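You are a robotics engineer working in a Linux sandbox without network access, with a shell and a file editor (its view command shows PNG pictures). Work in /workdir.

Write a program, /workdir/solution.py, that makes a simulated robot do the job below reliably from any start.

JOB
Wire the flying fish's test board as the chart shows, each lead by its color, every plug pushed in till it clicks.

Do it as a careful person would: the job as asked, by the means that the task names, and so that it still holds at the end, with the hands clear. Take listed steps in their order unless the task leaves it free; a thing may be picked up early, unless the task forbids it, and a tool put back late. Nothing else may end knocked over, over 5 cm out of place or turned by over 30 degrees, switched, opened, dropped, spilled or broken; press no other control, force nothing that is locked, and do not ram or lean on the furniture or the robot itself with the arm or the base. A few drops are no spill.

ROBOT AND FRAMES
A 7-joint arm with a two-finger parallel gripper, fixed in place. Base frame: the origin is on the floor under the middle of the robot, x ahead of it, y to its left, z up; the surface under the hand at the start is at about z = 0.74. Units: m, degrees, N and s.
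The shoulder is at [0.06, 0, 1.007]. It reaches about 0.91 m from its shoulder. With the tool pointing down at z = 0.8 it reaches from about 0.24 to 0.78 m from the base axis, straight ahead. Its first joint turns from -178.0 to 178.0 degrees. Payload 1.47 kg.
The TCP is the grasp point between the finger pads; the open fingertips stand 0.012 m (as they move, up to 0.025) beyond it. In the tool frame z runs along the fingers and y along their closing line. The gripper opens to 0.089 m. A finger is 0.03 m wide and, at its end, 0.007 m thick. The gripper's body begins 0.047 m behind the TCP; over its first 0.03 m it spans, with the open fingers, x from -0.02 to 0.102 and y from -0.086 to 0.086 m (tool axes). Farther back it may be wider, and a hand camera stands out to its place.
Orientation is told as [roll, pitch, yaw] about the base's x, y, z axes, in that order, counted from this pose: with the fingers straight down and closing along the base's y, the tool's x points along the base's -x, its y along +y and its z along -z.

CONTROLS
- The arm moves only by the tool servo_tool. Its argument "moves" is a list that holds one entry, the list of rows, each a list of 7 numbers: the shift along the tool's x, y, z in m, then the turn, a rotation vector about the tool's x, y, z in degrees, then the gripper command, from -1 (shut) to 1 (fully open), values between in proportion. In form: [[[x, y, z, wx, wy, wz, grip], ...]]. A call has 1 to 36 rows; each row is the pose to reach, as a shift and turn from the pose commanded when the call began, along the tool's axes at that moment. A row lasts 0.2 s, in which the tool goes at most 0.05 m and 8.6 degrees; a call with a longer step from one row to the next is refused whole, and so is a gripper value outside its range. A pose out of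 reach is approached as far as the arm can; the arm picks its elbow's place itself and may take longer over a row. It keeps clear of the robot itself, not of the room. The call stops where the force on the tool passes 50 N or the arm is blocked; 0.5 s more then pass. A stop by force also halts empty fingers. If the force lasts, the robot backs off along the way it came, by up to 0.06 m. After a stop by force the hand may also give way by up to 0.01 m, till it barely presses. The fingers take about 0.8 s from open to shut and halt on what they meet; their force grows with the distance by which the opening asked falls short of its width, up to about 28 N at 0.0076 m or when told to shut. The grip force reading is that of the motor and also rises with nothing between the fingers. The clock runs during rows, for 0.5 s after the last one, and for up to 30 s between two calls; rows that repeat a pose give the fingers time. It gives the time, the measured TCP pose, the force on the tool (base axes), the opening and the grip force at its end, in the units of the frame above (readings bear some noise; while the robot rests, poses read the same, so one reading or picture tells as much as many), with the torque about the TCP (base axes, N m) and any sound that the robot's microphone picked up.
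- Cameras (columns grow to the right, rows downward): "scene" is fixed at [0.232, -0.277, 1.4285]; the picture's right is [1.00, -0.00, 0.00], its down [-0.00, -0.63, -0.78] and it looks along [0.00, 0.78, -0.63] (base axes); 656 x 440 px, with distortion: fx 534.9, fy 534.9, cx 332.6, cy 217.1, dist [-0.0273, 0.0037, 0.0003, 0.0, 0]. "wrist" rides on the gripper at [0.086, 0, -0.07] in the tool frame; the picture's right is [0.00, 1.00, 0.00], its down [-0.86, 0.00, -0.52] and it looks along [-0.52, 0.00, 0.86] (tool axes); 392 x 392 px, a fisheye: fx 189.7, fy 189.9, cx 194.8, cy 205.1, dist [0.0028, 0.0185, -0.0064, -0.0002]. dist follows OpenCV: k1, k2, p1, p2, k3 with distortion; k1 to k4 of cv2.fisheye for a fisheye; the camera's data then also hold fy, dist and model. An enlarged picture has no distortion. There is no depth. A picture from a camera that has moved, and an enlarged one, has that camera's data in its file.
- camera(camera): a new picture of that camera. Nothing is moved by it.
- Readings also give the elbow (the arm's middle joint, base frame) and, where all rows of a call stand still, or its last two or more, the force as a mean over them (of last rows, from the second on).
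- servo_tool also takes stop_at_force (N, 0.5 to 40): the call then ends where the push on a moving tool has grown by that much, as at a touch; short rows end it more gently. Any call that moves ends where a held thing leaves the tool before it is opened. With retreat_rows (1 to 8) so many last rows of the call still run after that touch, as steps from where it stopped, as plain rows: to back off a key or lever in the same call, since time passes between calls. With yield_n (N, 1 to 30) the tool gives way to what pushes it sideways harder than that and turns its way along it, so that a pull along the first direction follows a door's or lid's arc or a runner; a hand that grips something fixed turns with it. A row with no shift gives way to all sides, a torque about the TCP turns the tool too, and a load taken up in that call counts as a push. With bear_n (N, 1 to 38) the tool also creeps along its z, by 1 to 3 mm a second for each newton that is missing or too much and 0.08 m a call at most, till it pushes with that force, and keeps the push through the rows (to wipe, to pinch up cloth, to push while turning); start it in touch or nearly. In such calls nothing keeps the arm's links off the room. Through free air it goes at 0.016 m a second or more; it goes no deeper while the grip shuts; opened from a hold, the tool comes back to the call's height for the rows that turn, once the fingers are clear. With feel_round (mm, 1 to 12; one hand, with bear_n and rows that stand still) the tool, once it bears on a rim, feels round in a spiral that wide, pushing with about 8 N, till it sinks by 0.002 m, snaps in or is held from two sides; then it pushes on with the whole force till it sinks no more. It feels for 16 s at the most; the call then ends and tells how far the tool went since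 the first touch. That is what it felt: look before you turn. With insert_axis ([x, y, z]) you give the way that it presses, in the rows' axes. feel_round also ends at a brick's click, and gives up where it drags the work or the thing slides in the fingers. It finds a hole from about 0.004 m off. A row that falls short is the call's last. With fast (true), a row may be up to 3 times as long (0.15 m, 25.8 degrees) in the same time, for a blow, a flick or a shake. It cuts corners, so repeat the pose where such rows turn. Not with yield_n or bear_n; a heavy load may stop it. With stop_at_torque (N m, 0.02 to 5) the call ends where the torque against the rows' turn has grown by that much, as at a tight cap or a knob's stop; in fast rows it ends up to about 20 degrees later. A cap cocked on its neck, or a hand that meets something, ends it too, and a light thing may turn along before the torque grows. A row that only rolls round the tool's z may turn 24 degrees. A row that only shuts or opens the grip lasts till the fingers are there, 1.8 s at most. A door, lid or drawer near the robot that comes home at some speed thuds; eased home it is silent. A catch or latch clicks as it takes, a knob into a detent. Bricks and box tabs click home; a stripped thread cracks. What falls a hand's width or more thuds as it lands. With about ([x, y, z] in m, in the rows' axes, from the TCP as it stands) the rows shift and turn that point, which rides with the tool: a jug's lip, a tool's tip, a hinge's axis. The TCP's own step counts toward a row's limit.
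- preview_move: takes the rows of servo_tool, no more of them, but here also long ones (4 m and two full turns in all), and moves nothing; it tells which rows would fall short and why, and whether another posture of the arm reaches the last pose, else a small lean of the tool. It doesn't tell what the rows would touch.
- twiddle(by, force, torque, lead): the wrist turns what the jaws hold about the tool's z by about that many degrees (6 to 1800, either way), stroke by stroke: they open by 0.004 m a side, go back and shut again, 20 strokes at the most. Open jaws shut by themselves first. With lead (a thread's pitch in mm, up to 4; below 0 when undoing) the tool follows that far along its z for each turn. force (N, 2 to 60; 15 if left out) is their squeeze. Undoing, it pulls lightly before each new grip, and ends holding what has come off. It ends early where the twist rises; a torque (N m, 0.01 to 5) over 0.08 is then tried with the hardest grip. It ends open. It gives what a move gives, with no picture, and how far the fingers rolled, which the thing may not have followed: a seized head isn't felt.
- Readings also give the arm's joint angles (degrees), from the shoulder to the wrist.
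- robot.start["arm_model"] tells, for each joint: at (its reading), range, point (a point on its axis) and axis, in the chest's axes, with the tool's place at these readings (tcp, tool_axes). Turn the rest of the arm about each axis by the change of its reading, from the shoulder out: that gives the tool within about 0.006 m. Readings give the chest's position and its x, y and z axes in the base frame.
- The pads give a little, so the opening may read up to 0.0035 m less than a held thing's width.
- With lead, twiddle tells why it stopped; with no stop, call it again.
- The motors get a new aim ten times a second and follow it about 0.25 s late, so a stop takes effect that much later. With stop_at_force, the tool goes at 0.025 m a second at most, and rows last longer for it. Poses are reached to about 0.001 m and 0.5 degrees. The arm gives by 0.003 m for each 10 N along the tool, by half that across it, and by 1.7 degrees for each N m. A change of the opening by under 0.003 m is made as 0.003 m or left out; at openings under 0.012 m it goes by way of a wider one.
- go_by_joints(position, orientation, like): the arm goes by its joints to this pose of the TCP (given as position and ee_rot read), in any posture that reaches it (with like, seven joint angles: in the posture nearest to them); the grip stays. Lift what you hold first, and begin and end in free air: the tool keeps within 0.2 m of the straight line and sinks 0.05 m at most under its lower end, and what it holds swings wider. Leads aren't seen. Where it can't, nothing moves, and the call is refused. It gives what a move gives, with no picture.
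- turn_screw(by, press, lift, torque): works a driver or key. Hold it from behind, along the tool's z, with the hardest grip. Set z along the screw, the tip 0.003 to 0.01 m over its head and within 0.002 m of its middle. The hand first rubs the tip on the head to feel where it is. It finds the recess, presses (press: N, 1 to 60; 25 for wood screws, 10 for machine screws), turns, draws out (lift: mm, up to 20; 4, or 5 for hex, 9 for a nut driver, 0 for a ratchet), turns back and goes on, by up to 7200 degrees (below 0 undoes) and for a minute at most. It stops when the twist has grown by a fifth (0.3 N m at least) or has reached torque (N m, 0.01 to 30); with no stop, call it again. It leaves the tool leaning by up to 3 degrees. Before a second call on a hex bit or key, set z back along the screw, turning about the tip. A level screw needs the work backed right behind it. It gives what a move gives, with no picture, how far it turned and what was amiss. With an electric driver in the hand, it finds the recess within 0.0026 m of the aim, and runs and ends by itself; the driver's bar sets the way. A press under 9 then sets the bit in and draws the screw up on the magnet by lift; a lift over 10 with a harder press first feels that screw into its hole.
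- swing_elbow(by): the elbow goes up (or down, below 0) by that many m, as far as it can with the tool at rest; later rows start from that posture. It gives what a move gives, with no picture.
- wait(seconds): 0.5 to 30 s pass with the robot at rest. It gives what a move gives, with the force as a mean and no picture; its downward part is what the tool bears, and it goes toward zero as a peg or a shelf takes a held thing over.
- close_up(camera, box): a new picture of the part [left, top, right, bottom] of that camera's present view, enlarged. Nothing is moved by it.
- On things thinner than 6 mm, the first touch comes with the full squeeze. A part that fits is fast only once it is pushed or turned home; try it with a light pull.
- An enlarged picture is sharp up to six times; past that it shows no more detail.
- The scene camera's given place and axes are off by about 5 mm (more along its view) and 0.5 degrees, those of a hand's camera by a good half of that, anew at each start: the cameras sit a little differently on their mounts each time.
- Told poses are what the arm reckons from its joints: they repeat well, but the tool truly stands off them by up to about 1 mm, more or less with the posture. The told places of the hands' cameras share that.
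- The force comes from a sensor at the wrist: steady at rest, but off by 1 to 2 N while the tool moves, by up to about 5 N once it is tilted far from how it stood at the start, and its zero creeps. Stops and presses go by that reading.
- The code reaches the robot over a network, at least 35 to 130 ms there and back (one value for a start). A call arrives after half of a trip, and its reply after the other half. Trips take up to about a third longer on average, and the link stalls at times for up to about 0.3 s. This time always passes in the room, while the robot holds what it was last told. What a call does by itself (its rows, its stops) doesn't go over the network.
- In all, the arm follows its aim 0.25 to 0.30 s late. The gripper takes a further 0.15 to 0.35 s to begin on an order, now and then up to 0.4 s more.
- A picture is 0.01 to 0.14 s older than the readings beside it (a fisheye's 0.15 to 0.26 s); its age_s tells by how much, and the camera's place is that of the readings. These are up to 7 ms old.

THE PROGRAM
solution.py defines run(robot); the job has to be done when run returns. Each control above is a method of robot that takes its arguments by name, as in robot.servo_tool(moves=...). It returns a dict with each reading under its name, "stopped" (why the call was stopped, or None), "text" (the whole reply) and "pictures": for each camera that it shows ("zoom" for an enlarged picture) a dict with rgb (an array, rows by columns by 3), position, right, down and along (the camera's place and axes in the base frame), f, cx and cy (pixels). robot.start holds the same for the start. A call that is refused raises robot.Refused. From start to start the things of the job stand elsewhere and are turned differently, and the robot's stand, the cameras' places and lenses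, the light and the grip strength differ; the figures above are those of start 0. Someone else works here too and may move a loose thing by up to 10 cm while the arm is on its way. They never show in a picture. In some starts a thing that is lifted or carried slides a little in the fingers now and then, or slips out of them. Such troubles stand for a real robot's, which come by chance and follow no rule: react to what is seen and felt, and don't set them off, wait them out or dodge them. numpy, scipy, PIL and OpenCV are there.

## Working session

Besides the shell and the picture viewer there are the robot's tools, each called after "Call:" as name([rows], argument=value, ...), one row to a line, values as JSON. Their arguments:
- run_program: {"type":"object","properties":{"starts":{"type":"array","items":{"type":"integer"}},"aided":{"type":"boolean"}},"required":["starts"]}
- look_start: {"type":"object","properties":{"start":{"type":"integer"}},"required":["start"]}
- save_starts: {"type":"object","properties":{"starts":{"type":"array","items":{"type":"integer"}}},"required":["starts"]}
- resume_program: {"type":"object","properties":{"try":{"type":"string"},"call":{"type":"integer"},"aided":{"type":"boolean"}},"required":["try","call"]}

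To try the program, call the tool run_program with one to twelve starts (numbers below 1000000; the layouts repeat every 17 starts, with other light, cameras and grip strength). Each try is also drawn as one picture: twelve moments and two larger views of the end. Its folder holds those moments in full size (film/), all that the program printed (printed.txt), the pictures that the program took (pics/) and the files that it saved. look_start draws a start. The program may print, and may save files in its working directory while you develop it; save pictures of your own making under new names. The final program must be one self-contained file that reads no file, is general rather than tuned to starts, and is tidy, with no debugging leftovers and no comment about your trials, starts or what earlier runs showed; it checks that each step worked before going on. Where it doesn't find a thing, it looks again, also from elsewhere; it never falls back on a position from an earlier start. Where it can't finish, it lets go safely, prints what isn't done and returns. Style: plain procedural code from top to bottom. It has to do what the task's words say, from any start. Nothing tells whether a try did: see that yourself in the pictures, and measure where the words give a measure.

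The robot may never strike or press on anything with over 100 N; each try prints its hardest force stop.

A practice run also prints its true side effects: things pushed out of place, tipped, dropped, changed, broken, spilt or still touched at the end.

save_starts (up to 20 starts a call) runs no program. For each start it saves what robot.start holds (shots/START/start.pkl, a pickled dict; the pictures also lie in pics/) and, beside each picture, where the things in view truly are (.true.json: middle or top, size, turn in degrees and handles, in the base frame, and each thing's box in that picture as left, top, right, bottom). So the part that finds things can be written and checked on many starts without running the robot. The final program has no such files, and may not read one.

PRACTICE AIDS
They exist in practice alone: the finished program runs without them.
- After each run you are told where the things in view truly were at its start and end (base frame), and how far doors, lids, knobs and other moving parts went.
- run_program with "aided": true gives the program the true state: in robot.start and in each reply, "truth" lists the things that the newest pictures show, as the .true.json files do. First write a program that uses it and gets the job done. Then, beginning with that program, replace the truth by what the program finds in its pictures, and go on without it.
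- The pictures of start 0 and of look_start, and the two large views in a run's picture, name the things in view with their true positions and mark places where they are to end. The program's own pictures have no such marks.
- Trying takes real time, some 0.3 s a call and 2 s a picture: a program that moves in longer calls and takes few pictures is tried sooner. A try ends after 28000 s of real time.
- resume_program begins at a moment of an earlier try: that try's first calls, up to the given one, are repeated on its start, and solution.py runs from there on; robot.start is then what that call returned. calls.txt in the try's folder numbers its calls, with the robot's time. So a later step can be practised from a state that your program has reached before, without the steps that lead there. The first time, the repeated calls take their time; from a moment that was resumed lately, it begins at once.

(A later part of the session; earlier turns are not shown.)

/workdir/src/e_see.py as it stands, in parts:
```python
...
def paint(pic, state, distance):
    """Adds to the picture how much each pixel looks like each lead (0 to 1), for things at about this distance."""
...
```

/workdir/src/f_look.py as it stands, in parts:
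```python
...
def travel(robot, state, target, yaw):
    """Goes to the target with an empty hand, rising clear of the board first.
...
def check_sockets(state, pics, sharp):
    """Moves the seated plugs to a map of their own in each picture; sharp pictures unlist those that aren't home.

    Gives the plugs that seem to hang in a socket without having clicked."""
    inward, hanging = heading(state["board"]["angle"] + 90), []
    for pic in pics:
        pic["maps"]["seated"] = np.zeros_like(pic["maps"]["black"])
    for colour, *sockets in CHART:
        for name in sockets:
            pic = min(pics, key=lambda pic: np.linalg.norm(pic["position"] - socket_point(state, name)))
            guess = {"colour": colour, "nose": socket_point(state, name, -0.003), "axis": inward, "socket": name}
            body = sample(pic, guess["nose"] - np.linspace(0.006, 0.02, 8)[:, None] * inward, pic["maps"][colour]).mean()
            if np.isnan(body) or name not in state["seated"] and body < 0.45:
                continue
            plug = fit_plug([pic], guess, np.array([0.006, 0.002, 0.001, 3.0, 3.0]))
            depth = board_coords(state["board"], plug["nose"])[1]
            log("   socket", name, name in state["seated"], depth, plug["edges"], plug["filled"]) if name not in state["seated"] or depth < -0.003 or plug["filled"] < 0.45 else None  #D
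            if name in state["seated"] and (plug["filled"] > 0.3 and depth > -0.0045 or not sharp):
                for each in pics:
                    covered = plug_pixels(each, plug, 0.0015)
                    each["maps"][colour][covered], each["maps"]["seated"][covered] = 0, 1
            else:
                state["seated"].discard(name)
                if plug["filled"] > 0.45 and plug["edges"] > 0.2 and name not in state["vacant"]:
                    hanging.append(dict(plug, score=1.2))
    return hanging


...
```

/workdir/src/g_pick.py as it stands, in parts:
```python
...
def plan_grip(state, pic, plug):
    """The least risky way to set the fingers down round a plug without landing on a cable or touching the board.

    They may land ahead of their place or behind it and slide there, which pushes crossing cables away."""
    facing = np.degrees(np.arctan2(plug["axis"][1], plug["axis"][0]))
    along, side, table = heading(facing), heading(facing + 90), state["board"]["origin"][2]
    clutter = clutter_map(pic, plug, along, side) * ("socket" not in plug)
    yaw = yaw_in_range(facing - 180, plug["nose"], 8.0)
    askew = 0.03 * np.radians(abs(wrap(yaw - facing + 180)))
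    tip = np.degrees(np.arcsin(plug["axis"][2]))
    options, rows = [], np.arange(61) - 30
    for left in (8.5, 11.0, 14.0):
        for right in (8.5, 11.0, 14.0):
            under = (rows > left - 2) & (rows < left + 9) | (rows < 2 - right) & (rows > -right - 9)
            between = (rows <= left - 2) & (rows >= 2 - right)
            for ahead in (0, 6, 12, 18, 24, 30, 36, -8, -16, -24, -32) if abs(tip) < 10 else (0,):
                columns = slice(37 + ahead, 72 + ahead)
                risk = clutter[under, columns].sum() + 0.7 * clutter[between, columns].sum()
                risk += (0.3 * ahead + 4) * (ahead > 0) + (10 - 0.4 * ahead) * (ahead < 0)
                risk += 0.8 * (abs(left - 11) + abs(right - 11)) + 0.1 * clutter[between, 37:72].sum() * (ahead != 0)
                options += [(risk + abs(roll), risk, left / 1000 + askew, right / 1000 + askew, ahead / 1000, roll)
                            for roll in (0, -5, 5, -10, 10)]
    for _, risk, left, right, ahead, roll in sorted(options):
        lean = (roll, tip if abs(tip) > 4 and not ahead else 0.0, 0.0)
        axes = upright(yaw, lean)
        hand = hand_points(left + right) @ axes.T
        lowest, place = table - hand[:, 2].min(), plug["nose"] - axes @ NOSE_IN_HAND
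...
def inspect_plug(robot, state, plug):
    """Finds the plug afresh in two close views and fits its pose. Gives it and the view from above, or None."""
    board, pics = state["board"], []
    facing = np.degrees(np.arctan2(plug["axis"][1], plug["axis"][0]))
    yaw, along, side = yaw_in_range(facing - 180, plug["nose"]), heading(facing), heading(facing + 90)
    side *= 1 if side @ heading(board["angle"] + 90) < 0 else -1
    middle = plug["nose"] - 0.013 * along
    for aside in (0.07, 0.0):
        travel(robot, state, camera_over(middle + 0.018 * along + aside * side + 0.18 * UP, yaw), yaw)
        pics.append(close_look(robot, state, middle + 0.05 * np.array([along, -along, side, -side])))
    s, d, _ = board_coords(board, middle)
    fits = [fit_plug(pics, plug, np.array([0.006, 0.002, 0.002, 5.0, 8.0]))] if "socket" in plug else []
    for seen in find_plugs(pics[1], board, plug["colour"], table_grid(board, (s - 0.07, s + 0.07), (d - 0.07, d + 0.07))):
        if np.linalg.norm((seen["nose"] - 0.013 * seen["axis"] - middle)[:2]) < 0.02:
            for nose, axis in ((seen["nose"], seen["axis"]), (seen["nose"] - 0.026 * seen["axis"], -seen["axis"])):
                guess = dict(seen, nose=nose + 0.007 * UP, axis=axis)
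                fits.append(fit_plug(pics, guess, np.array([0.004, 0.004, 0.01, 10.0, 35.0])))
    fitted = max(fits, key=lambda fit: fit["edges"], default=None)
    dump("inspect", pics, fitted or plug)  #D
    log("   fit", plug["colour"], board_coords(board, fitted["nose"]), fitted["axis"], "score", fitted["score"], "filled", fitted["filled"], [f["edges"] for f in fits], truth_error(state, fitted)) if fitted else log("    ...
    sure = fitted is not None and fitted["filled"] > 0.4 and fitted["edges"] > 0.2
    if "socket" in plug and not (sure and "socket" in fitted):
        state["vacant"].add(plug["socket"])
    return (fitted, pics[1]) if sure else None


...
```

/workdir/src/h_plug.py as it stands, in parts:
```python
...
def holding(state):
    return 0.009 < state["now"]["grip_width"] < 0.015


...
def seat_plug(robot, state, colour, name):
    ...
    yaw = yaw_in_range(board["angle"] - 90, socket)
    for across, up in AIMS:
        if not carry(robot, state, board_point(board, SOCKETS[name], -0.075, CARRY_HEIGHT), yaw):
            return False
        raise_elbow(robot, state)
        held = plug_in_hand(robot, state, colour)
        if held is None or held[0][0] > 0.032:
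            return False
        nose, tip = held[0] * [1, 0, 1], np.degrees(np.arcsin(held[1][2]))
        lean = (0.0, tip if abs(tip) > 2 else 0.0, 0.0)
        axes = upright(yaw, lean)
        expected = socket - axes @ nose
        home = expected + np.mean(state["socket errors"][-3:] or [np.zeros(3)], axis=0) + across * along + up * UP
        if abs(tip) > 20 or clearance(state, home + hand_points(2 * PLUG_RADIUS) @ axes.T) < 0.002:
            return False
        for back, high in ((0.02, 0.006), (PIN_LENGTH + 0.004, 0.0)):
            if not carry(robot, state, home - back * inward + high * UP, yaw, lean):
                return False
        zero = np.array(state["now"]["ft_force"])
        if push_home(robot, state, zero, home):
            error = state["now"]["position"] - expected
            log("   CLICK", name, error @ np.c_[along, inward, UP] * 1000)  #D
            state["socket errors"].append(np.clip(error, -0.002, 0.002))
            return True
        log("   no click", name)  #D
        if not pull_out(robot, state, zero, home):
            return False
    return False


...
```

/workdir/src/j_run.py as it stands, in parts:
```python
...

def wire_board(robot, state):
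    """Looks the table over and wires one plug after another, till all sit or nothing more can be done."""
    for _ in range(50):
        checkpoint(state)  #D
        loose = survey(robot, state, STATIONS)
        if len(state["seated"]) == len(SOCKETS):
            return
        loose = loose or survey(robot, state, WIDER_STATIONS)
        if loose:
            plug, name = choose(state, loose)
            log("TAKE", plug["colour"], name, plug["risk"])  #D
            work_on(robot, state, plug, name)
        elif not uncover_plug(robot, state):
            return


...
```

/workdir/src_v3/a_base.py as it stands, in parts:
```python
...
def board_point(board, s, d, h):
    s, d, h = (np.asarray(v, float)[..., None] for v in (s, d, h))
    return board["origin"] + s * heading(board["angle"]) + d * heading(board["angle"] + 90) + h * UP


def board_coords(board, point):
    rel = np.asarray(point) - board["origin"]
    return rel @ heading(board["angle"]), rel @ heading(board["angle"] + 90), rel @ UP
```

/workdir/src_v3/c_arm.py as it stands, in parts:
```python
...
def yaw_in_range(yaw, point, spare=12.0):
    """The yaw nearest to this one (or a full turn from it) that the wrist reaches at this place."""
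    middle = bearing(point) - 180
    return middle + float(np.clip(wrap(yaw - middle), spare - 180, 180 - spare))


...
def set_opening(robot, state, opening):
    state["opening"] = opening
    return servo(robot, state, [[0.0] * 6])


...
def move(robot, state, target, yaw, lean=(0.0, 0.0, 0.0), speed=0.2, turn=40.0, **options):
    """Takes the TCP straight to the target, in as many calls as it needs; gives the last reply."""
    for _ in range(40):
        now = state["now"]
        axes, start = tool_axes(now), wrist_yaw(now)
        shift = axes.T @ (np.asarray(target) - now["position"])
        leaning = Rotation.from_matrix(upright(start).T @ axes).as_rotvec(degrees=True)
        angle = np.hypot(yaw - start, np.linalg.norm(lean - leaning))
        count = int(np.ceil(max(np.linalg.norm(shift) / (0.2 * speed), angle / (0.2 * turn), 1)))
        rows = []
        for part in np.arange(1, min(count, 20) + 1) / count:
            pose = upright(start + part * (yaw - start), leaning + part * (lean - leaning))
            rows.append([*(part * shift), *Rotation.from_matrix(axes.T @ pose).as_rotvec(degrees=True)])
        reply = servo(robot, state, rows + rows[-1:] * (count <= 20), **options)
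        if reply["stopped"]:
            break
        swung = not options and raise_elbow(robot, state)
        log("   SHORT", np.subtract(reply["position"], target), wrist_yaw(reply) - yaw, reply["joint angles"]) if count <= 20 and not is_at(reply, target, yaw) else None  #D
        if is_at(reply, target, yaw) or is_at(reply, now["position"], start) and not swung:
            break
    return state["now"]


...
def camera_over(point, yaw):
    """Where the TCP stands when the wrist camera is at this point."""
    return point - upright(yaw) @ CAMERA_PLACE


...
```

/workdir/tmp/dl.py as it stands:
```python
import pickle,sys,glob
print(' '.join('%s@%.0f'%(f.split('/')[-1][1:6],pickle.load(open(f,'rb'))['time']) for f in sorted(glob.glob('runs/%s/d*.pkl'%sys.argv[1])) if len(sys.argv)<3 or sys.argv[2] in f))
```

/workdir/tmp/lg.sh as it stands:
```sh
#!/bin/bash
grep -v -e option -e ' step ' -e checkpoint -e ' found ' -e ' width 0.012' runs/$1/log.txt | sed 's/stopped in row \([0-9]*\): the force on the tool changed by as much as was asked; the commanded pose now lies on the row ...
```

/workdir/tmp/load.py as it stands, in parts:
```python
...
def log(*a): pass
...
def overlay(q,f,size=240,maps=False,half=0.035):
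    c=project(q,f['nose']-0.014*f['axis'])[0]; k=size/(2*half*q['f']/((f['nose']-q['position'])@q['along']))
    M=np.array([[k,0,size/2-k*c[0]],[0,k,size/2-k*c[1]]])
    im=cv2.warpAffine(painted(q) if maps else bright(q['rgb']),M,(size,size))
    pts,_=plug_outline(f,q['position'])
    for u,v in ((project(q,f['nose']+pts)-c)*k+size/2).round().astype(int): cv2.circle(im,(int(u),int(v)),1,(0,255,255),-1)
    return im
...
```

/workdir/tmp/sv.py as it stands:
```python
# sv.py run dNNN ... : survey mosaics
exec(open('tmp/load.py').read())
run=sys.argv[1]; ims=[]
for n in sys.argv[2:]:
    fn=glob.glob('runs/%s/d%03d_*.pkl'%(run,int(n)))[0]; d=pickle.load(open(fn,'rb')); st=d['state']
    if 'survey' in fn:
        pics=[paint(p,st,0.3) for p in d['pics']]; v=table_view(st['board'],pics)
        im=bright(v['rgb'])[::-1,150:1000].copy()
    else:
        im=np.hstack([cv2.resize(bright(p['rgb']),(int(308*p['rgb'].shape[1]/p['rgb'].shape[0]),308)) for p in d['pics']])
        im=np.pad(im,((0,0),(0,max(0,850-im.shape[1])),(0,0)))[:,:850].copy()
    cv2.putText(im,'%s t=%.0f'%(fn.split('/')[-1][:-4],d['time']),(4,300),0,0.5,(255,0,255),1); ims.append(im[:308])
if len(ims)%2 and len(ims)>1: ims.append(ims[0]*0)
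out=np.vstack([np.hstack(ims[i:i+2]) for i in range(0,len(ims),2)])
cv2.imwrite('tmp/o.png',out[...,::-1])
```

View /workdir/tmp/o.png

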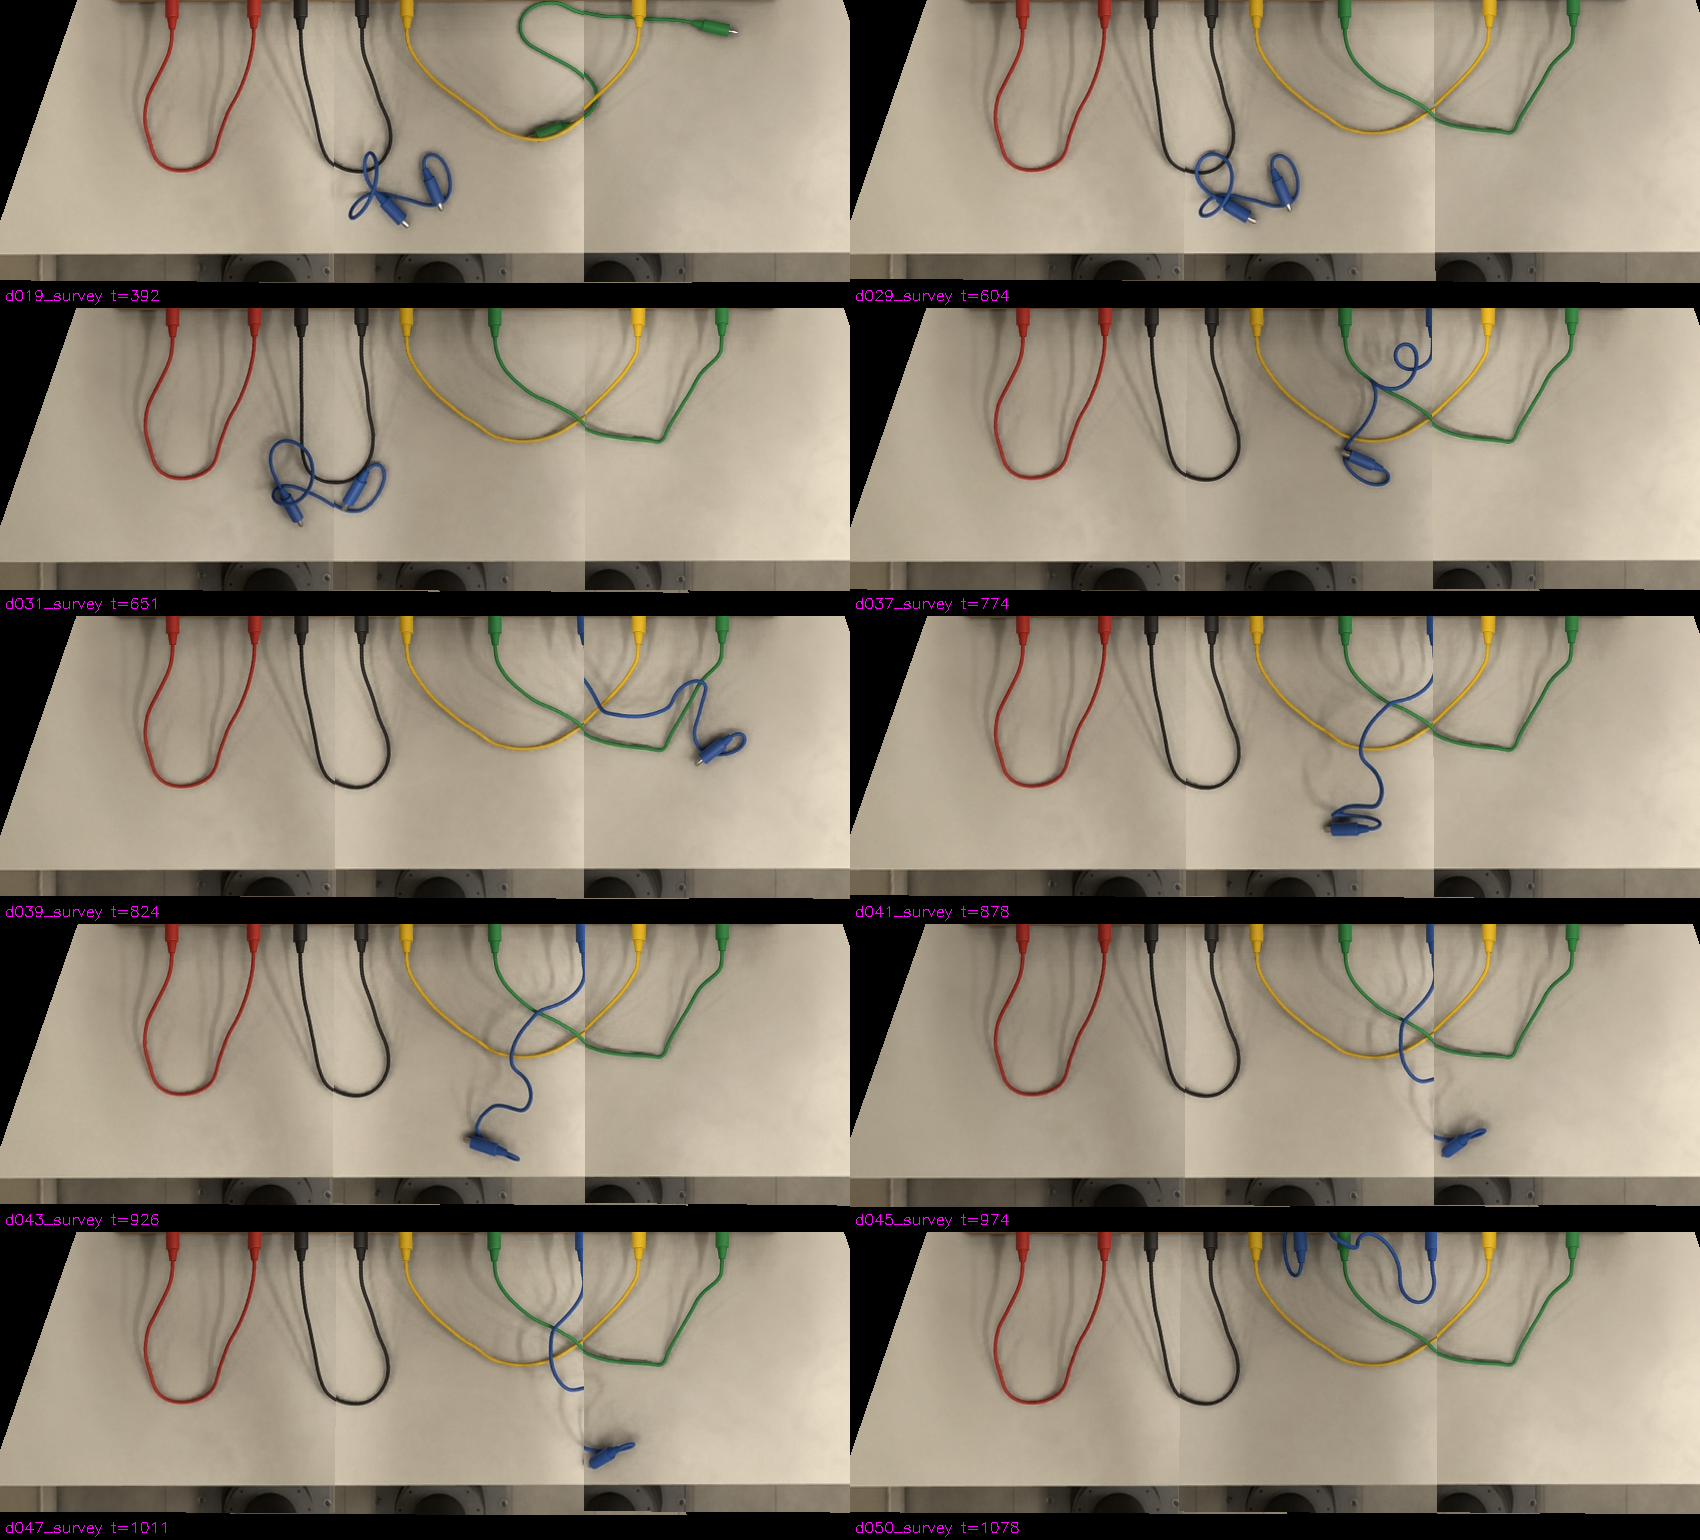

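```bash
cd /workdir && ls tmp/x*.py; head -30 tmp/x*.py | cut -c1-160 | head -70; python3 - <<'E'
def sub(p,a,b):
    s=open(p).read(); assert s.count(a)==1,(p,a,s.count(a)); open(p,'w').write(s.replace(a,b))
sub('src/h_plug.py','nose, tip = held[0] * [1, 0, 1], np','nose, tip = held[0], np')
sub('src/h_plug.py','np.clip(error, -0.002, 0.002)','np.clip(error, -0.0025, 0.0025)')
sub('src/f_look.py','np.array([0.006, 0.002, 0.001, 3.0, 3.0])','np.array([0.006, 0.006, 0.0, 3.0, 0.0])')
sub('src/g_pick.py','np.array([0.006, 0.002, 0.002, 5.0, 8.0])','np.array([0.007, 0.005, 0.004, 5.0, 10.0])')
sub('src/c_arm.py','rows + rows[-1:] * (count <= 20), **options','rows + rows[-1:] * (count <= 20) * (1 if options else 2), **options')
sub('src/g_pick.py','''    yaw = yaw_in_range(facing - 180, plug["nose"], 8.0)
''','''    bodies = cv2.morphologyEx(clutter, cv2.MORPH_OPEN, cv2.getStructuringElement(cv2.MORPH_ELLIPSE, (9, 9)))
    yaw = yaw_in_range(facing - 180, plug["nose"], 8.0)
''')
sub('src/g_pick.py','''                risk += (0.3 * ahead''','''                risk += 2 * bodies[(rows < left + 16) & (rows > -right - 16), columns].sum()
                risk += (0.3 * ahead''')
E
cat > tmp/t23.py <<'E'
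exec(open('tmp/load.py').read())
import re
ims=[]
for run in sorted(glob.glob('runs/01[78]_start*')):
    L=open(run+'/log.txt').read()
    for fn in sorted(glob.glob(run+'/d*_inspect.pkl')):
        d=pickle.load(open(fn,'rb')); old=d['plug']
        if 'edges' not in old: continue
        st=d['state']; pic=paint(d['pics'][1],st,0.17)
        m=re.search(r'^ *%d c\d+ +plan (.*)\n((?:.*\n){0,4})'%round(d['time']),L,re.M)
        if not m: continue
        r=re.search(r'risk:([\d.]+)',m.group(1)); r=float(r.group(1)) if r else -1
        p=plan_grip(st,pic,old); new=p['risk'] if p else -1
        down=re.search(r'down \[\S+ \S+ (\S+)\]',m.group(2)); down=float(down.group(1)) if down and 'drag' not in m.group(2) else 0
        if abs(new-r)>3 and r<40 or down>0.003: print(fn[5:-12],old['colour'],r,round(new,1),down); ims.append(overlay(pic,old,240,half=0.05))
while len(ims)%6: ims.append(ims[0]*0)
cv2.imwrite('tmp/o.png',np.vstack([np.hstack(ims[i:i+6]) for i in range(0,len(ims),6)])[...,::-1])
E
python3 tmp/t23.py
```

```text
tmp/x1.py

def run(robot):
    start = robot.start
    state = {"now": start, "opening": 0.0}
    def show(tag):
        n = state["now"]; print(tag, "t%.1f" % n["time"], np.round(n["position"],3), np.round(n["ee_rot"],1), "bearing %.0f" % bearing(n["position"]), np.round(
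    def swing(by=0.3):
        r = robot.swing_elbow(by=by); state["now"] = r; show("swing"); print(r["text"][:200].split("\n")[0], r["stopped"])
    show("start"); swing()
    P = np.array([0.40, 0.42, 0.90])
    move(robot, state, P, -135); show("mv")
    swing()
    for yaw in (-30, 30, -135, -220, -300, -135, 30, -300, -135):
        move(robot, state, P, yaw); show("yaw %d" % yaw)
    swing()
    for Q in ([0.25,0.55,0.8],[0.62,0.15,0.8],[0.25,0.55,0.8],[0.62,0.15,0.8], [0.3,0.3,0.8]):
        move(robot, state, Q, -135); show("mv")
    move(robot, state, P, -135)
    a = robot.close_up(camera="wrist", box=[130,100,260,230])
    robot.wait(seconds=1.0)
    b = robot.close_up(camera="wrist", box=[130,100,260,230])
    g = lambda r: r["pictures"]["zoom"]["rgb"].astype(np.float32).mean(2)
    print("shift", cv2.phaseCorrelate(g(a), g(b)), a["pictures"]["zoom"]["f"], a["position"], b["position"], a["ee_rot"], b["ee_rot"], a["pictures"]["zoom"].get
    move(robot, state, P + [0.05,0.05,0], -100)
    a = robot.close_up(camera="wrist", box=[130,100,260,230])
    robot.wait(seconds=1.0)
    b = robot.close_up(camera="wrist", box=[130,100,260,230])
    print("shift", cv2.phaseCorrelate(g(a), g(b)), a["pictures"]["zoom"]["f"], a["position"], b["position"], a["ee_rot"], b["ee_rot"], a["pictures"]["zoom"].get
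    state["now"] = robot.go_by_joints(position=[0.4,0.42,0.95], orientation=[0,0,-135+360], like=[50,10,0,100,0,70,5]); show("joints"); print(state["now"]["text
    state["now"] = robot.go_by_joints(position=[0.4,0.42,0.95], orientation=[0,0,30], like=[50,10,0,100,0,70,-160]); show("joints")
017_start6/d025 blue 0.0 32.2 0.0008
017_start9/d008 black 0.2313 0.2 0.006
017_start9/d010 black 0.0828 0.1 0.0059
018_start14/d019 green 7.8 9.4 0.009
018_start14/d021 yellow 0.3445 0.3 0.0059
018_start14/d023 green 7.7 8.7 0.0081
018_start36/d021 blue 5.8 5.8 0.0037
```

View /workdir/tmp/o.png

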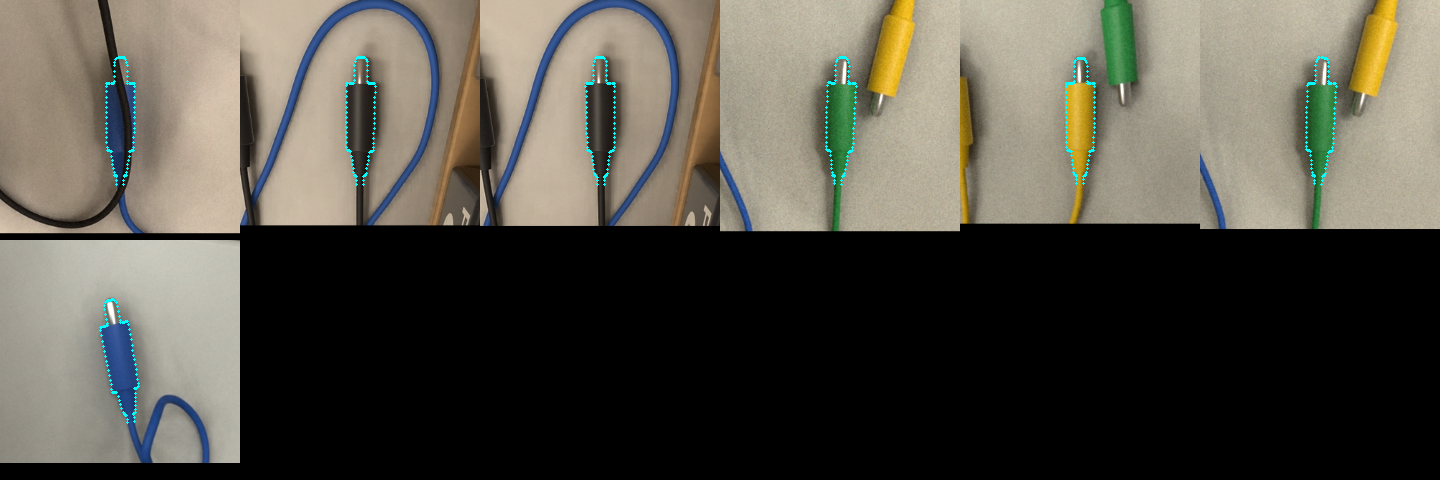

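```bash
cd /workdir && python3 - <<'E'
def sub(p,a,b):
    s=open(p).read(); assert s.count(a)==1,(p,a,s.count(a)); open(p,'w').write(s.replace(a,b))
sub('src/g_pick.py','''    bodies = cv2.morphologyEx(clutter, cv2.MORPH_OPEN, cv2.getStructuringElement(cv2.MORPH_ELLIPSE, (9, 9)))
''','''    bodies = cv2.dilate(cv2.erode(clutter, cv2.getStructuringElement(cv2.MORPH_ELLIPSE, (9, 9))), np.ones((7, 25)))
''')
sub('src/g_pick.py','risk += 2 * bodies[(rows < left + 16) & (rows > -right - 16), columns].sum()','risk += 0.5 * bodies[(rows < left + 16) & (rows > -right - 16), columns].sum()')
sub('src/j_run.py','''            wire_board(robot, state)
''','''            wire_board(robot, state)
            place, yaw = board_point(state["board"], 0.08, -0.1, 0.38), state["board"]["angle"] - 90
            travel(robot, state, camera_over(place, yaw), yaw_in_range(yaw, place))
''')
E
python3 tmp/t23.py
cat > tmp/x2.py <<'E'

# development only: the fingers open for a moment at chosen points of a carry
_haul = haul
FAULT = {"rng": None, "n": 0}
def haul(robot, state, target, yaw, lean=(0.0, 0.0, 0.0)):
    if FAULT["rng"] is None: FAULT["rng"] = np.random.default_rng(int(abs(state["board"]["origin"][0]) * 1e6) % 1000)
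    rng = FAULT["rng"]
    if state["opening"] == 0 and holding(state) and FAULT["n"] < 7 and rng.random() < 0.13:
        FAULT["n"] += 1
        mid = np.array(state["now"]["position"]) + rng.uniform(0.3, 1) * (np.asarray(target) - state["now"]["position"])
        _haul(robot, state, mid, yaw, lean)
        set_opening(robot, state, 0.018); robot.wait(seconds=0.5); set_opening(robot, state, 0.0)
        log("   FAULT", board_coords(state["board"], state["now"]["position"]), state["now"]["grip_width"])
    return _haul(robot, state, target, yaw, lean)
E
./build.sh - tmp/x2.py
```

```text
017_start6/d025 blue 0.0 32.2 0.0008
017_start9/d008 black 0.2313 0.2 0.006
017_start9/d010 black 0.0828 0.1 0.0059
018_start14/d019 green 7.8 14.1 0.009
018_start14/d021 yellow 0.3445 13.2 0.0059
018_start14/d023 green 7.7 13.7 0.0081
018_start14/d025 green 7.5 13.2 0
018_start36/d021 blue 5.8 5.8 0.0037
```

Call:
run_program(starts=[39,47,49,52,60,65], aided=true)

```text
start 39: the program ran to its end; ended at 1115 s after 642 calls; force stops 0; side effects: none; picture: runs/019_start39/film.png
truly, at the start (base frame, m): red lead middle [0.08, 0.437, 0.743]; red plug middle [0.127, 0.335, 0.746], turned -147.0 degrees; red plug middle [0.156, 0.374, 0.746], turned -147.0 degrees; black lead middle [0.205, 0.462, 0.743]; black plug middle [0.107, 0.502, 0.746], turned 54.0 degrees; black plug middle [0.14, 0.545, 0.746], turned 53.0 degrees; yellow lead middle [0.389, 0.159, 0.743]; yellow plug middle [0.295, 0.207, 0.746], turned 48.0 degrees; yellow plug middle [0.331, 0.247, 0.746], turned 48.0 degrees; blue lead middle [0.179, 0.451, 0.743]; blue plug middle [0.267, 0.39, 0.746], turned -113.0 degrees; blue plug middle [0.285, 0.44, 0.746], turned -110.0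 degrees; green lead middle [0.38, 0.319, 0.743]; green plug middle [0.404, 0.215, 0.746], turned -153.0 degrees; green plug middle [0.452, 0.24, 0.746], turned -153.0 degrees
truly, at the end (base frame, m): red lead middle [0.092, 0.634, 0.754]; red plug middle [0.173, 0.592, 0.774], turned -46.0 degrees; red plug middle [0.121, 0.644, 0.774], turned -45.0 degrees; black lead middle [0.202, 0.452, 0.758]; black plug middle [0.203, 0.561, 0.774], turned -44.0 degrees; black plug middle [0.259, 0.507, 0.774], turned -46.0 degrees; yellow lead middle [0.312, 0.341, 0.76]; yellow plug middle [0.288, 0.478, 0.774], turned -45.0 degrees; yellow plug middle [0.453, 0.312, 0.774], turned -45.0 degrees; blue lead middle [0.276, 0.359, 0.754]; blue plug middle [0.4, 0.365, 0.774], turned -46.0 degrees; blue plug middle [0.316, 0.45, 0.774], turned -45.0 degrees; green lead middle [0.365, 0.282, 0.757]; green plug middle [0.506, 0.259, 0.774], turned -46.0 degrees; green plug middle [0.344, 0.421, 0.774], turned -44.0 degrees
All ten plugs are in.
failed attempts 5 drags 3

start 47: the program ran to its end; ended at 1072 s after 627 calls; force stops 0; side effects: none; picture: runs/019_start47/film.png
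truly, at the start (base frame, m): red lead middle [0.049, 0.583, 0.743]; red plug middle [0.125, 0.508, 0.746], turned -120.0 degrees; red plug middle [0.152, 0.555, 0.746], turned -120.0 degrees; black lead middle [0.222, 0.553, 0.743]; black plug middle [0.147, 0.628, 0.746], turned 31.0 degrees; black plug middle [0.193, 0.655, 0.746], turned 30.0 degrees; yellow lead middle [0.455, 0.173, 0.743]; yellow plug middle [0.372, 0.239, 0.746], turned 37.0 degrees; yellow plug middle [0.415, 0.272, 0.746], turned 37.0 degrees; blue lead middle [0.221, 0.525, 0.743]; blue plug middle [0.245, 0.421, 0.746], turned -152.0 degrees; blue plug middle [0.293, 0.446, 0.746], turned -153.0 degrees; green lead middle [0.335, 0.431, 0.743]; green plug middle [0.387, 0.333, 0.746], turned -118.0 degrees; green plug middle [0.413, 0.38, 0.746], turned -118.0 degrees
truly, at the end (base frame, m): red lead middle [0.145, 0.618, 0.757]; red plug middle [0.244, 0.662, 0.774], turned -45.0 degrees; red plug middle [0.192, 0.715, 0.774], turned -45.0 degrees; black lead middle [0.259, 0.522, 0.759]; black plug middle [0.274, 0.633, 0.774], turned -45.0 degrees; black plug middle [0.33, 0.577, 0.774], turned -45.0 degrees; yellow lead middle [0.384, 0.408, 0.76]; yellow plug middle [0.358, 0.549, 0.774], turned -45.0 degrees; yellow plug middle [0.523, 0.382, 0.774], turned -45.0 degrees; blue lead middle [0.345, 0.437, 0.756]; blue plug middle [0.471, 0.436, 0.773], turned -45.0 degrees; blue plug middle [0.386, 0.521, 0.774], turned -45.0 degrees; green lead middle [0.434, 0.357, 0.757]; green plug middle [0.577, 0.329, 0.774], turned -45.0 degrees; green plug middle [0.414, 0.492, 0.774], turned -44.0 degrees
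All ten plugs are in.
failed attempts 7 drags 1

start 49: the program ran to its end; ended at 1200 s after 705 calls; force stops 0; side effects: none; picture: runs/019_start49/film.png
truly, at the start (base frame, m): red lead middle [0.037, 0.475, 0.742]; red plug middle [0.129, 0.422, 0.746], turned -106.0 degrees; red plug middle [0.143, 0.474, 0.746], turned -106.0 degrees; black lead middle [0.31, 0.402, 0.743]; black plug middle [0.213, 0.446, 0.746], turned 51.0 degrees; black plug middle [0.247, 0.488, 0.746], turned 51.0 degrees; yellow lead middle [0.493, 0.141, 0.743]; yellow plug middle [0.391, 0.167, 0.746], turned 61.0 degrees; yellow plug middle [0.417, 0.214, 0.746], turned 61.0 degrees; blue lead middle [0.246, 0.29, 0.743]; blue plug middle [0.343, 0.247, 0.746], turned -100.0 degrees; blue plug middle [0.352, 0.3, 0.746], turned -100.0 degrees; green lead middle [0.43, 0.275, 0.743]; green plug middle [0.513, 0.212, 0.746], turned -112.0 degrees; green plug middle [0.534, 0.262, 0.746], turned -112.0 degrees; wiring chart middle [0.614, 0.545, 0.873], turned -50.0 degrees
truly, at the end (base frame, m): red lead middle [0.146, 0.548, 0.758]; red plug middle [0.244, 0.592, 0.774], turned -45.0 degrees; red plug middle [0.192, 0.645, 0.774], turned -45.0 degrees; black lead middle [0.238, 0.458, 0.756]; black plug middle [0.274, 0.562, 0.774], turned -45.0 degrees; black plug middle [0.329, 0.506, 0.774], turned -45.0 degrees; yellow lead middle [0.386, 0.337, 0.76]; yellow plug middle [0.358, 0.478, 0.775], turned -44.0 degrees; yellow plug middle [0.524, 0.312, 0.774], turned -45.0 degrees; blue lead middle [0.368, 0.332, 0.755]; blue plug middle [0.471, 0.365, 0.774], turned -45.0 degrees; blue plug middle [0.387, 0.45, 0.774], turned -45.0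 degrees; green lead middle [0.443, 0.281, 0.754]; green plug middle [0.577, 0.259, 0.774], turned -44.0 degrees; green plug middle [0.415, 0.422, 0.774], turned -44.0 degrees
All ten plugs are in.
failed attempts 7 drags 4

start 52: the program ran to its end; ended at 1091 s after 667 calls; force stops 0; side effects: none; picture: runs/019_start52/film.png
truly, at the start (base frame, m): red lead middle [0.176, 0.449, 0.743]; red plug middle [0.198, 0.345, 0.746], turned -153.0 degrees; red plug middle [0.246, 0.369, 0.746], turned -153.0 degrees; black lead middle [0.411, 0.366, 0.743]; black plug middle [0.316, 0.414, 0.746], turned 49.0 degrees; black plug middle [0.352, 0.455, 0.746], turned 49.0 degrees; yellow lead middle [0.538, 0.025, 0.743]; yellow plug middle [0.469, 0.105, 0.746], turned 26.0 degrees; yellow plug middle [0.517, 0.129, 0.746], turned 26.0 degrees; blue lead middle [0.323, 0.263, 0.743]; blue plug middle [0.399, 0.188, 0.746], turned -120.0 degrees; blue plug middle [0.426, 0.235, 0.746], turned -120.0 degrees; green lead middle [0.479, 0.275, 0.743]; green plug middle [0.522, 0.203, 0.746], turned -155.0 degrees; green plug middle [0.571, 0.226, 0.746], turned -155.0 degrees
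truly, at the end (base frame, m): red lead middle [0.216, 0.478, 0.757]; red plug middle [0.314, 0.521, 0.774], turned -45.0 degrees; red plug middle [0.262, 0.573, 0.774], turned -45.0 degrees; black lead middle [0.301, 0.394, 0.757]; black plug middle [0.344, 0.492, 0.774], turned -45.0 degrees; black plug middle [0.401, 0.436, 0.774], turned -45.0 degrees; yellow lead middle [0.455, 0.266, 0.762]; yellow plug middle [0.429, 0.408, 0.774], turned -44.0 degrees; yellow plug middle [0.595, 0.242, 0.774], turned -46.0 degrees; blue lead middle [0.429, 0.268, 0.756]; blue plug middle [0.542, 0.295, 0.774], turned -45.0 degrees; blue plug middle [0.457, 0.379, 0.774], turned -45.0 degrees; green lead middle [0.511, 0.216, 0.753]; green plug middle [0.648, 0.189, 0.774], turned -45.0 degrees; green plug middle [0.485, 0.351, 0.774], turned -44.0 degrees
All ten plugs are in.
failed attempts 5 drags 3

start 60: the program ran to its end; ended at 1148 s after 675 calls; force stops 0; side effects: none; picture: runs/019_start60/film.png
truly, at the start (base frame, m): red lead middle [0.045, 0.584, 0.743]; red plug middle [0.08, 0.483, 0.746], turned -146.0 degrees; red plug middle [0.125, 0.513, 0.746], turned -146.0 degrees; black lead middle [0.344, 0.426, 0.743]; black plug middle [0.248, 0.472, 0.746], turned 51.0 degrees; black plug middle [0.283, 0.513, 0.746], turned 51.0 degrees; yellow lead middle [0.448, 0.242, 0.743]; yellow plug middle [0.37, 0.306, 0.746], turned 45.0 degrees; yellow plug middle [0.408, 0.345, 0.746], turned 45.0 degrees; blue lead middle [0.294, 0.486, 0.743]; blue plug middle [0.31, 0.381, 0.746], turned -157.0 degrees; blue plug middle [0.359, 0.402, 0.746], turned -157.0 degrees; green lead middle [0.415, 0.28, 0.747]; green plug middle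 [0.506, 0.225, 0.746], turned -105.0 degrees; green plug middle [0.519, 0.277, 0.746], turned -105.0 degrees; wiring chart middle [0.576, 0.671, 0.873], turned -48.0 degrees
truly, at the end (base frame, m): red lead middle [0.145, 0.55, 0.757]; red plug middle [0.244, 0.592, 0.774], turned -45.0 degrees; red plug middle [0.192, 0.645, 0.774], turned -45.0 degrees; black lead middle [0.262, 0.452, 0.757]; black plug middle [0.274, 0.563, 0.774], turned -45.0 degrees; black plug middle [0.33, 0.506, 0.774], turned -45.0 degrees; yellow lead middle [0.383, 0.338, 0.759]; yellow plug middle [0.357, 0.478, 0.774], turned -45.0 degrees; yellow plug middle [0.524, 0.312, 0.774], turned -45.0 degrees; blue lead middle [0.351, 0.366, 0.758]; blue plug middle [0.471, 0.365, 0.774], turned -45.0 degrees; blue plug middle [0.387, 0.45, 0.774], turned -45.0 degrees; green lead middle [0.436, 0.281, 0.755]; green plug middle [0.577, 0.259, 0.774], turned -46.0 degrees; green plug middle [0.414, 0.421, 0.774], turned -44.0 degrees
All ten plugs are in.
failed attempts 5 drags 5

start 65: the program ran to its end; ended at 1360 s after 748 calls; force stops 0; side effects: tb red lead a on the floor; tb red lead b on the floor; picture: runs/019_start65/film.png
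truly, at the start (base frame, m): red lead middle [0.123, 0.611, 0.743]; red plug middle [0.144, 0.52, 0.746], turned -171.0 degrees; red plug middle [0.197, 0.528, 0.746], turned -171.0 degrees; black lead middle [0.236, 0.613, 0.743]; black plug middle [0.135, 0.644, 0.746], turned 58.0 degrees; black plug middle [0.163, 0.69, 0.746], turned 58.0 degrees; yellow lead middle [0.493, 0.26, 0.743]; yellow plug middle [0.391, 0.267, 0.746], turned 78.0 degrees; yellow plug middle [0.402, 0.319, 0.746], turned 78.0 degrees; blue lead middle [0.235, 0.522, 0.743]; blue plug middle [0.328, 0.471, 0.746], turned -104.0 degrees; blue plug middle [0.341, 0.524, 0.746], turned -104.0 degrees; green lead middle [0.397, 0.379, 0.743]; green plug middle [0.471, 0.302, 0.746], turned -122.0 degrees; green plug middle [0.499, 0.348, 0.746], turned -122.0 degrees
truly, at the end (base frame, m): red lead middle [-0.095, 0.307, 0.003]; red plug middle [-0.104, 0.381, 0.006], turned -64.0 degrees; black lead middle [0.257, 0.531, 0.765]; black plug middle [0.273, 0.632, 0.774], turned -45.0 degrees; black plug middle [0.33, 0.577, 0.774], turned -45.0 degrees; yellow lead middle [0.383, 0.409, 0.759]; yellow plug middle [0.358, 0.549, 0.774], turned -45.0 degrees; yellow plug middle [0.524, 0.383, 0.773], turned -46.0 degrees; blue lead middle [0.352, 0.418, 0.754]; blue plug middle [0.47, 0.436, 0.774], turned -46.0 degrees; blue plug middle [0.386, 0.521, 0.774], turned -45.0 degrees; green lead middle [0.444, 0.35, 0.757]; green plug middle [0.577, 0.33, 0.774], turned -46.0 degrees; green plug middle [0.415, 0.492, 0.774], turned -44.0 degrees
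Not done: no plug in BATTERY, SWITCH IN.
failed attempts 8 drags 9
```

```bash
cd /workdir && tmp/lg.sh 019_start65 150 | grep -v -e swung -e calibrated -e ' board ' -e ' table ' -e ' down ' -e 'in hand' | sed 's/err \[.*\]//' | cut -c1-130 | grep -n -i -e red -e FAULT -e HEARD -e CLING -e pinch -e 'put down' -e stopped; python3 tmp/dl.py 019_start65 survey
```

```text
12:c124 FAULT [-0.0001 -0.0607 0.0697] 0
22:c182 pinched 0.0030
27:c205 pinched 0.0030
31:c232 FAULT [0.2460 -0.1425 0.0748] 0
37:c257 FAULT [0.2341 -0.1218 0.0708] 0
43:c277 pinched 0.0030
47:c303 FAULT [0.2376 -0.1518 0.0493] 0
52:c331 FAULT [0.2744 -0.0318 0.0539] 0
62:c387 pinched 0.0030
71:c429 pinched 0.0030
75:c458 FAULT [0.2748 -0.0554 0.0663] 0
80:c481 FAULT [0.2749 -0.0696 0.0361] 0.0092
81:c498 STOPPED stopped in row 1: the held thing left the tool; the commanded pose is now the measured one
100:c619 pinched 0.0015
101:c621 haul stopped TOUCH5 [2.7 1.900 -2.1] 0.0015 [0.0221 -0.0206 -0.0123]
102:c622 haul stopped TOUCH3 [2.0 0.6 -1.900] 0.0015 [0.0213 -0.0155 -0.0114]
103:c623 haul stopped TOUCH2 [3.0 1.200 -2.4] 0.0015 [0.0209 -0.0151 -0.0111]
108:c643 pinched 0.0030
119:c713 TAKE red SWITCH IN 35.0
120:c717 fit red [0.0807 -0.1253 0.0121] [0.5541 -0.797 -0.2394] [0.3444 0.2749]  tilt 64
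122:c717 drag red [0.0148 -0.1402] to [-0.0400 -0.2] {opening:0.0180, length:0.0440, cost:0.0514} 40
123:c723 pinched 0.0015
124:c729 HEARD thud, thud
125:c747 no pinch 1
001_s@47 004_s@107 007_s@164 010_s@222 013_s@285 015_s@334 017_s@379 019_s@429 021_s@475 023_s@521 025_s@567 028_s@622 031_s@683 033_s@732 035_s@770 037_s@816 040_s@867 043_s@926 046_s@993 049_s@1048 052_s@1106 054_s@1151 056_s@1199 058_s@1234 061_s@1295 063_s@1340 064_s@1354
```

```bash
cd /workdir && python3 tmp/sv.py 019_start65 1 7 13 19 37 46 49 52 54 56 61 63; tmp/lg.sh 019_start65 150 | grep -v -e swung | sed 's/err \[.*\]//' | cut -c1-130 | tail -42
```

```text
c558 put down at [-0.1430 -0.1 0.0060]
c565 FAILED
c571 TAKE black SWITCH OUT 0
c575 fit black [-0.1323 -0.0915 0.0071] [0.0177 1. -0.0138] [0.5951 0.3312] 
c575 plan {risk:0, yaw:-91.0, lean:[0 0 0], opening:0.0220, flat:True, off:[0 0 0]}
c583 in hand [21.1 0.5097 20.1] tip 0.0640 edges 0.5845 gap -0.3533 
c599 CLICK SWITCH OUT [0.0444 -1.751 -0.0354]
c609 TAKE black RECEIVER PWR 35.0
c613 fit black [-0.0519 -0.1326 0.0080] [0.6910 0.722 -0.0283] [0.4896 0.2045] 
c613 plan {risk:92.0, yaw:-133.7, lean:[0 0 0], opening:0.0170, flat:False, off:[0 0 0]}
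c613 drag black [-0.0582 -0.0815] to [-0.1700 -0.0800] {opening:0.0180, length:0.2040, cost:1.940} 63
c618 down [-0 0.0004 0.0010] True [-0.2 0.700 0.3] 0.0005
c619 pinched 0.0015
c621 haul stopped TOUCH5 [2.7 1.900 -2.1] 0.0015 [0.0221 -0.0206 -0.0123]
c622 haul stopped TOUCH3 [2.0 0.6 -1.900] 0.0015 [0.0213 -0.0155 -0.0114]
c623 haul stopped TOUCH2 [3.0 1.200 -2.4] 0.0015 [0.0209 -0.0151 -0.0111]
c633 TAKE black RECEIVER PWR 35.0
c637 fit black [-0.0661 -0.1134 0.0061] [0.6839 0.729 -0.0226] [0.5955 0.3426] 
c637 plan {risk:122.5, yaw:-133.2, lean:[0 0 0], opening:0.0170, flat:True, off:[0 0 0]}
c637 drag black [-0.0579 -0.1734] to [0.0600 -0.2100] {opening:0.0180, length:0.0320, cost:1.225} 16
c642 down [0.0002 0.0006 0.0011] True [-0.5 0.5 0.5] -0.0002
c643 pinched 0.0030
c656 TAKE black RECEIVER PWR 13.0
c660 fit black [-0.0193 -0.1848 0.0086] [-0.1769 0.984 -0.0202] [0.5908 0.3493] 
c660 plan {risk:0, yaw:-79.8, lean:[0 0 0], opening:0.0220, flat:False, off:[0 0 0]}
c665 width 0.0137 [-0.6 0.700 0.2]
c668 FAILED
c674 TAKE black RECEIVER PWR 13.0
c678 fit black [-0.0201 -0.1858 0.0080] [-0.1734 0.985 -0.0253] [0.6262 0.3662]  tilt 89
c678 plan {risk:0, yaw:-80.0, lean:[0 0 0], opening:0.0220, flat:True, off:[0 0 0]}
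c682 down [0.0003 0.0005 0.0010] True [-0.3 1. 0.3] -0.0002
c683 width 0.0133 [-0.4 0.900 0.4]
c686 in hand [21.7 0.2570 18.6] tip 1.502 edges 0.5415 gap 0.874  tilt 91
c704 CLICK RECEIVER PWR [0.1996 0.2247 0.6938]
c713 TAKE red SWITCH IN 35.0
c717 fit red [0.0807 -0.1253 0.0121] [0.5541 -0.797 -0.2394] [0.3444 0.2749]  tilt 64
c717 plan {risk:94.0, yaw:-235.2, lean:[0 -13.9 0], opening:0.0225, flat:False, off:[0 -0.0027 0]}
c717 drag red [0.0148 -0.1402] to [-0.0400 -0.2] {opening:0.0180, length:0.0440, cost:0.0514} 40
c722 down [0 0.0004 0.0011] True [-0.700 0.5 0.900] 0.0005
c723 pinched 0.0015
c729 HEARD thud, thud
c747 no pinch 1
```

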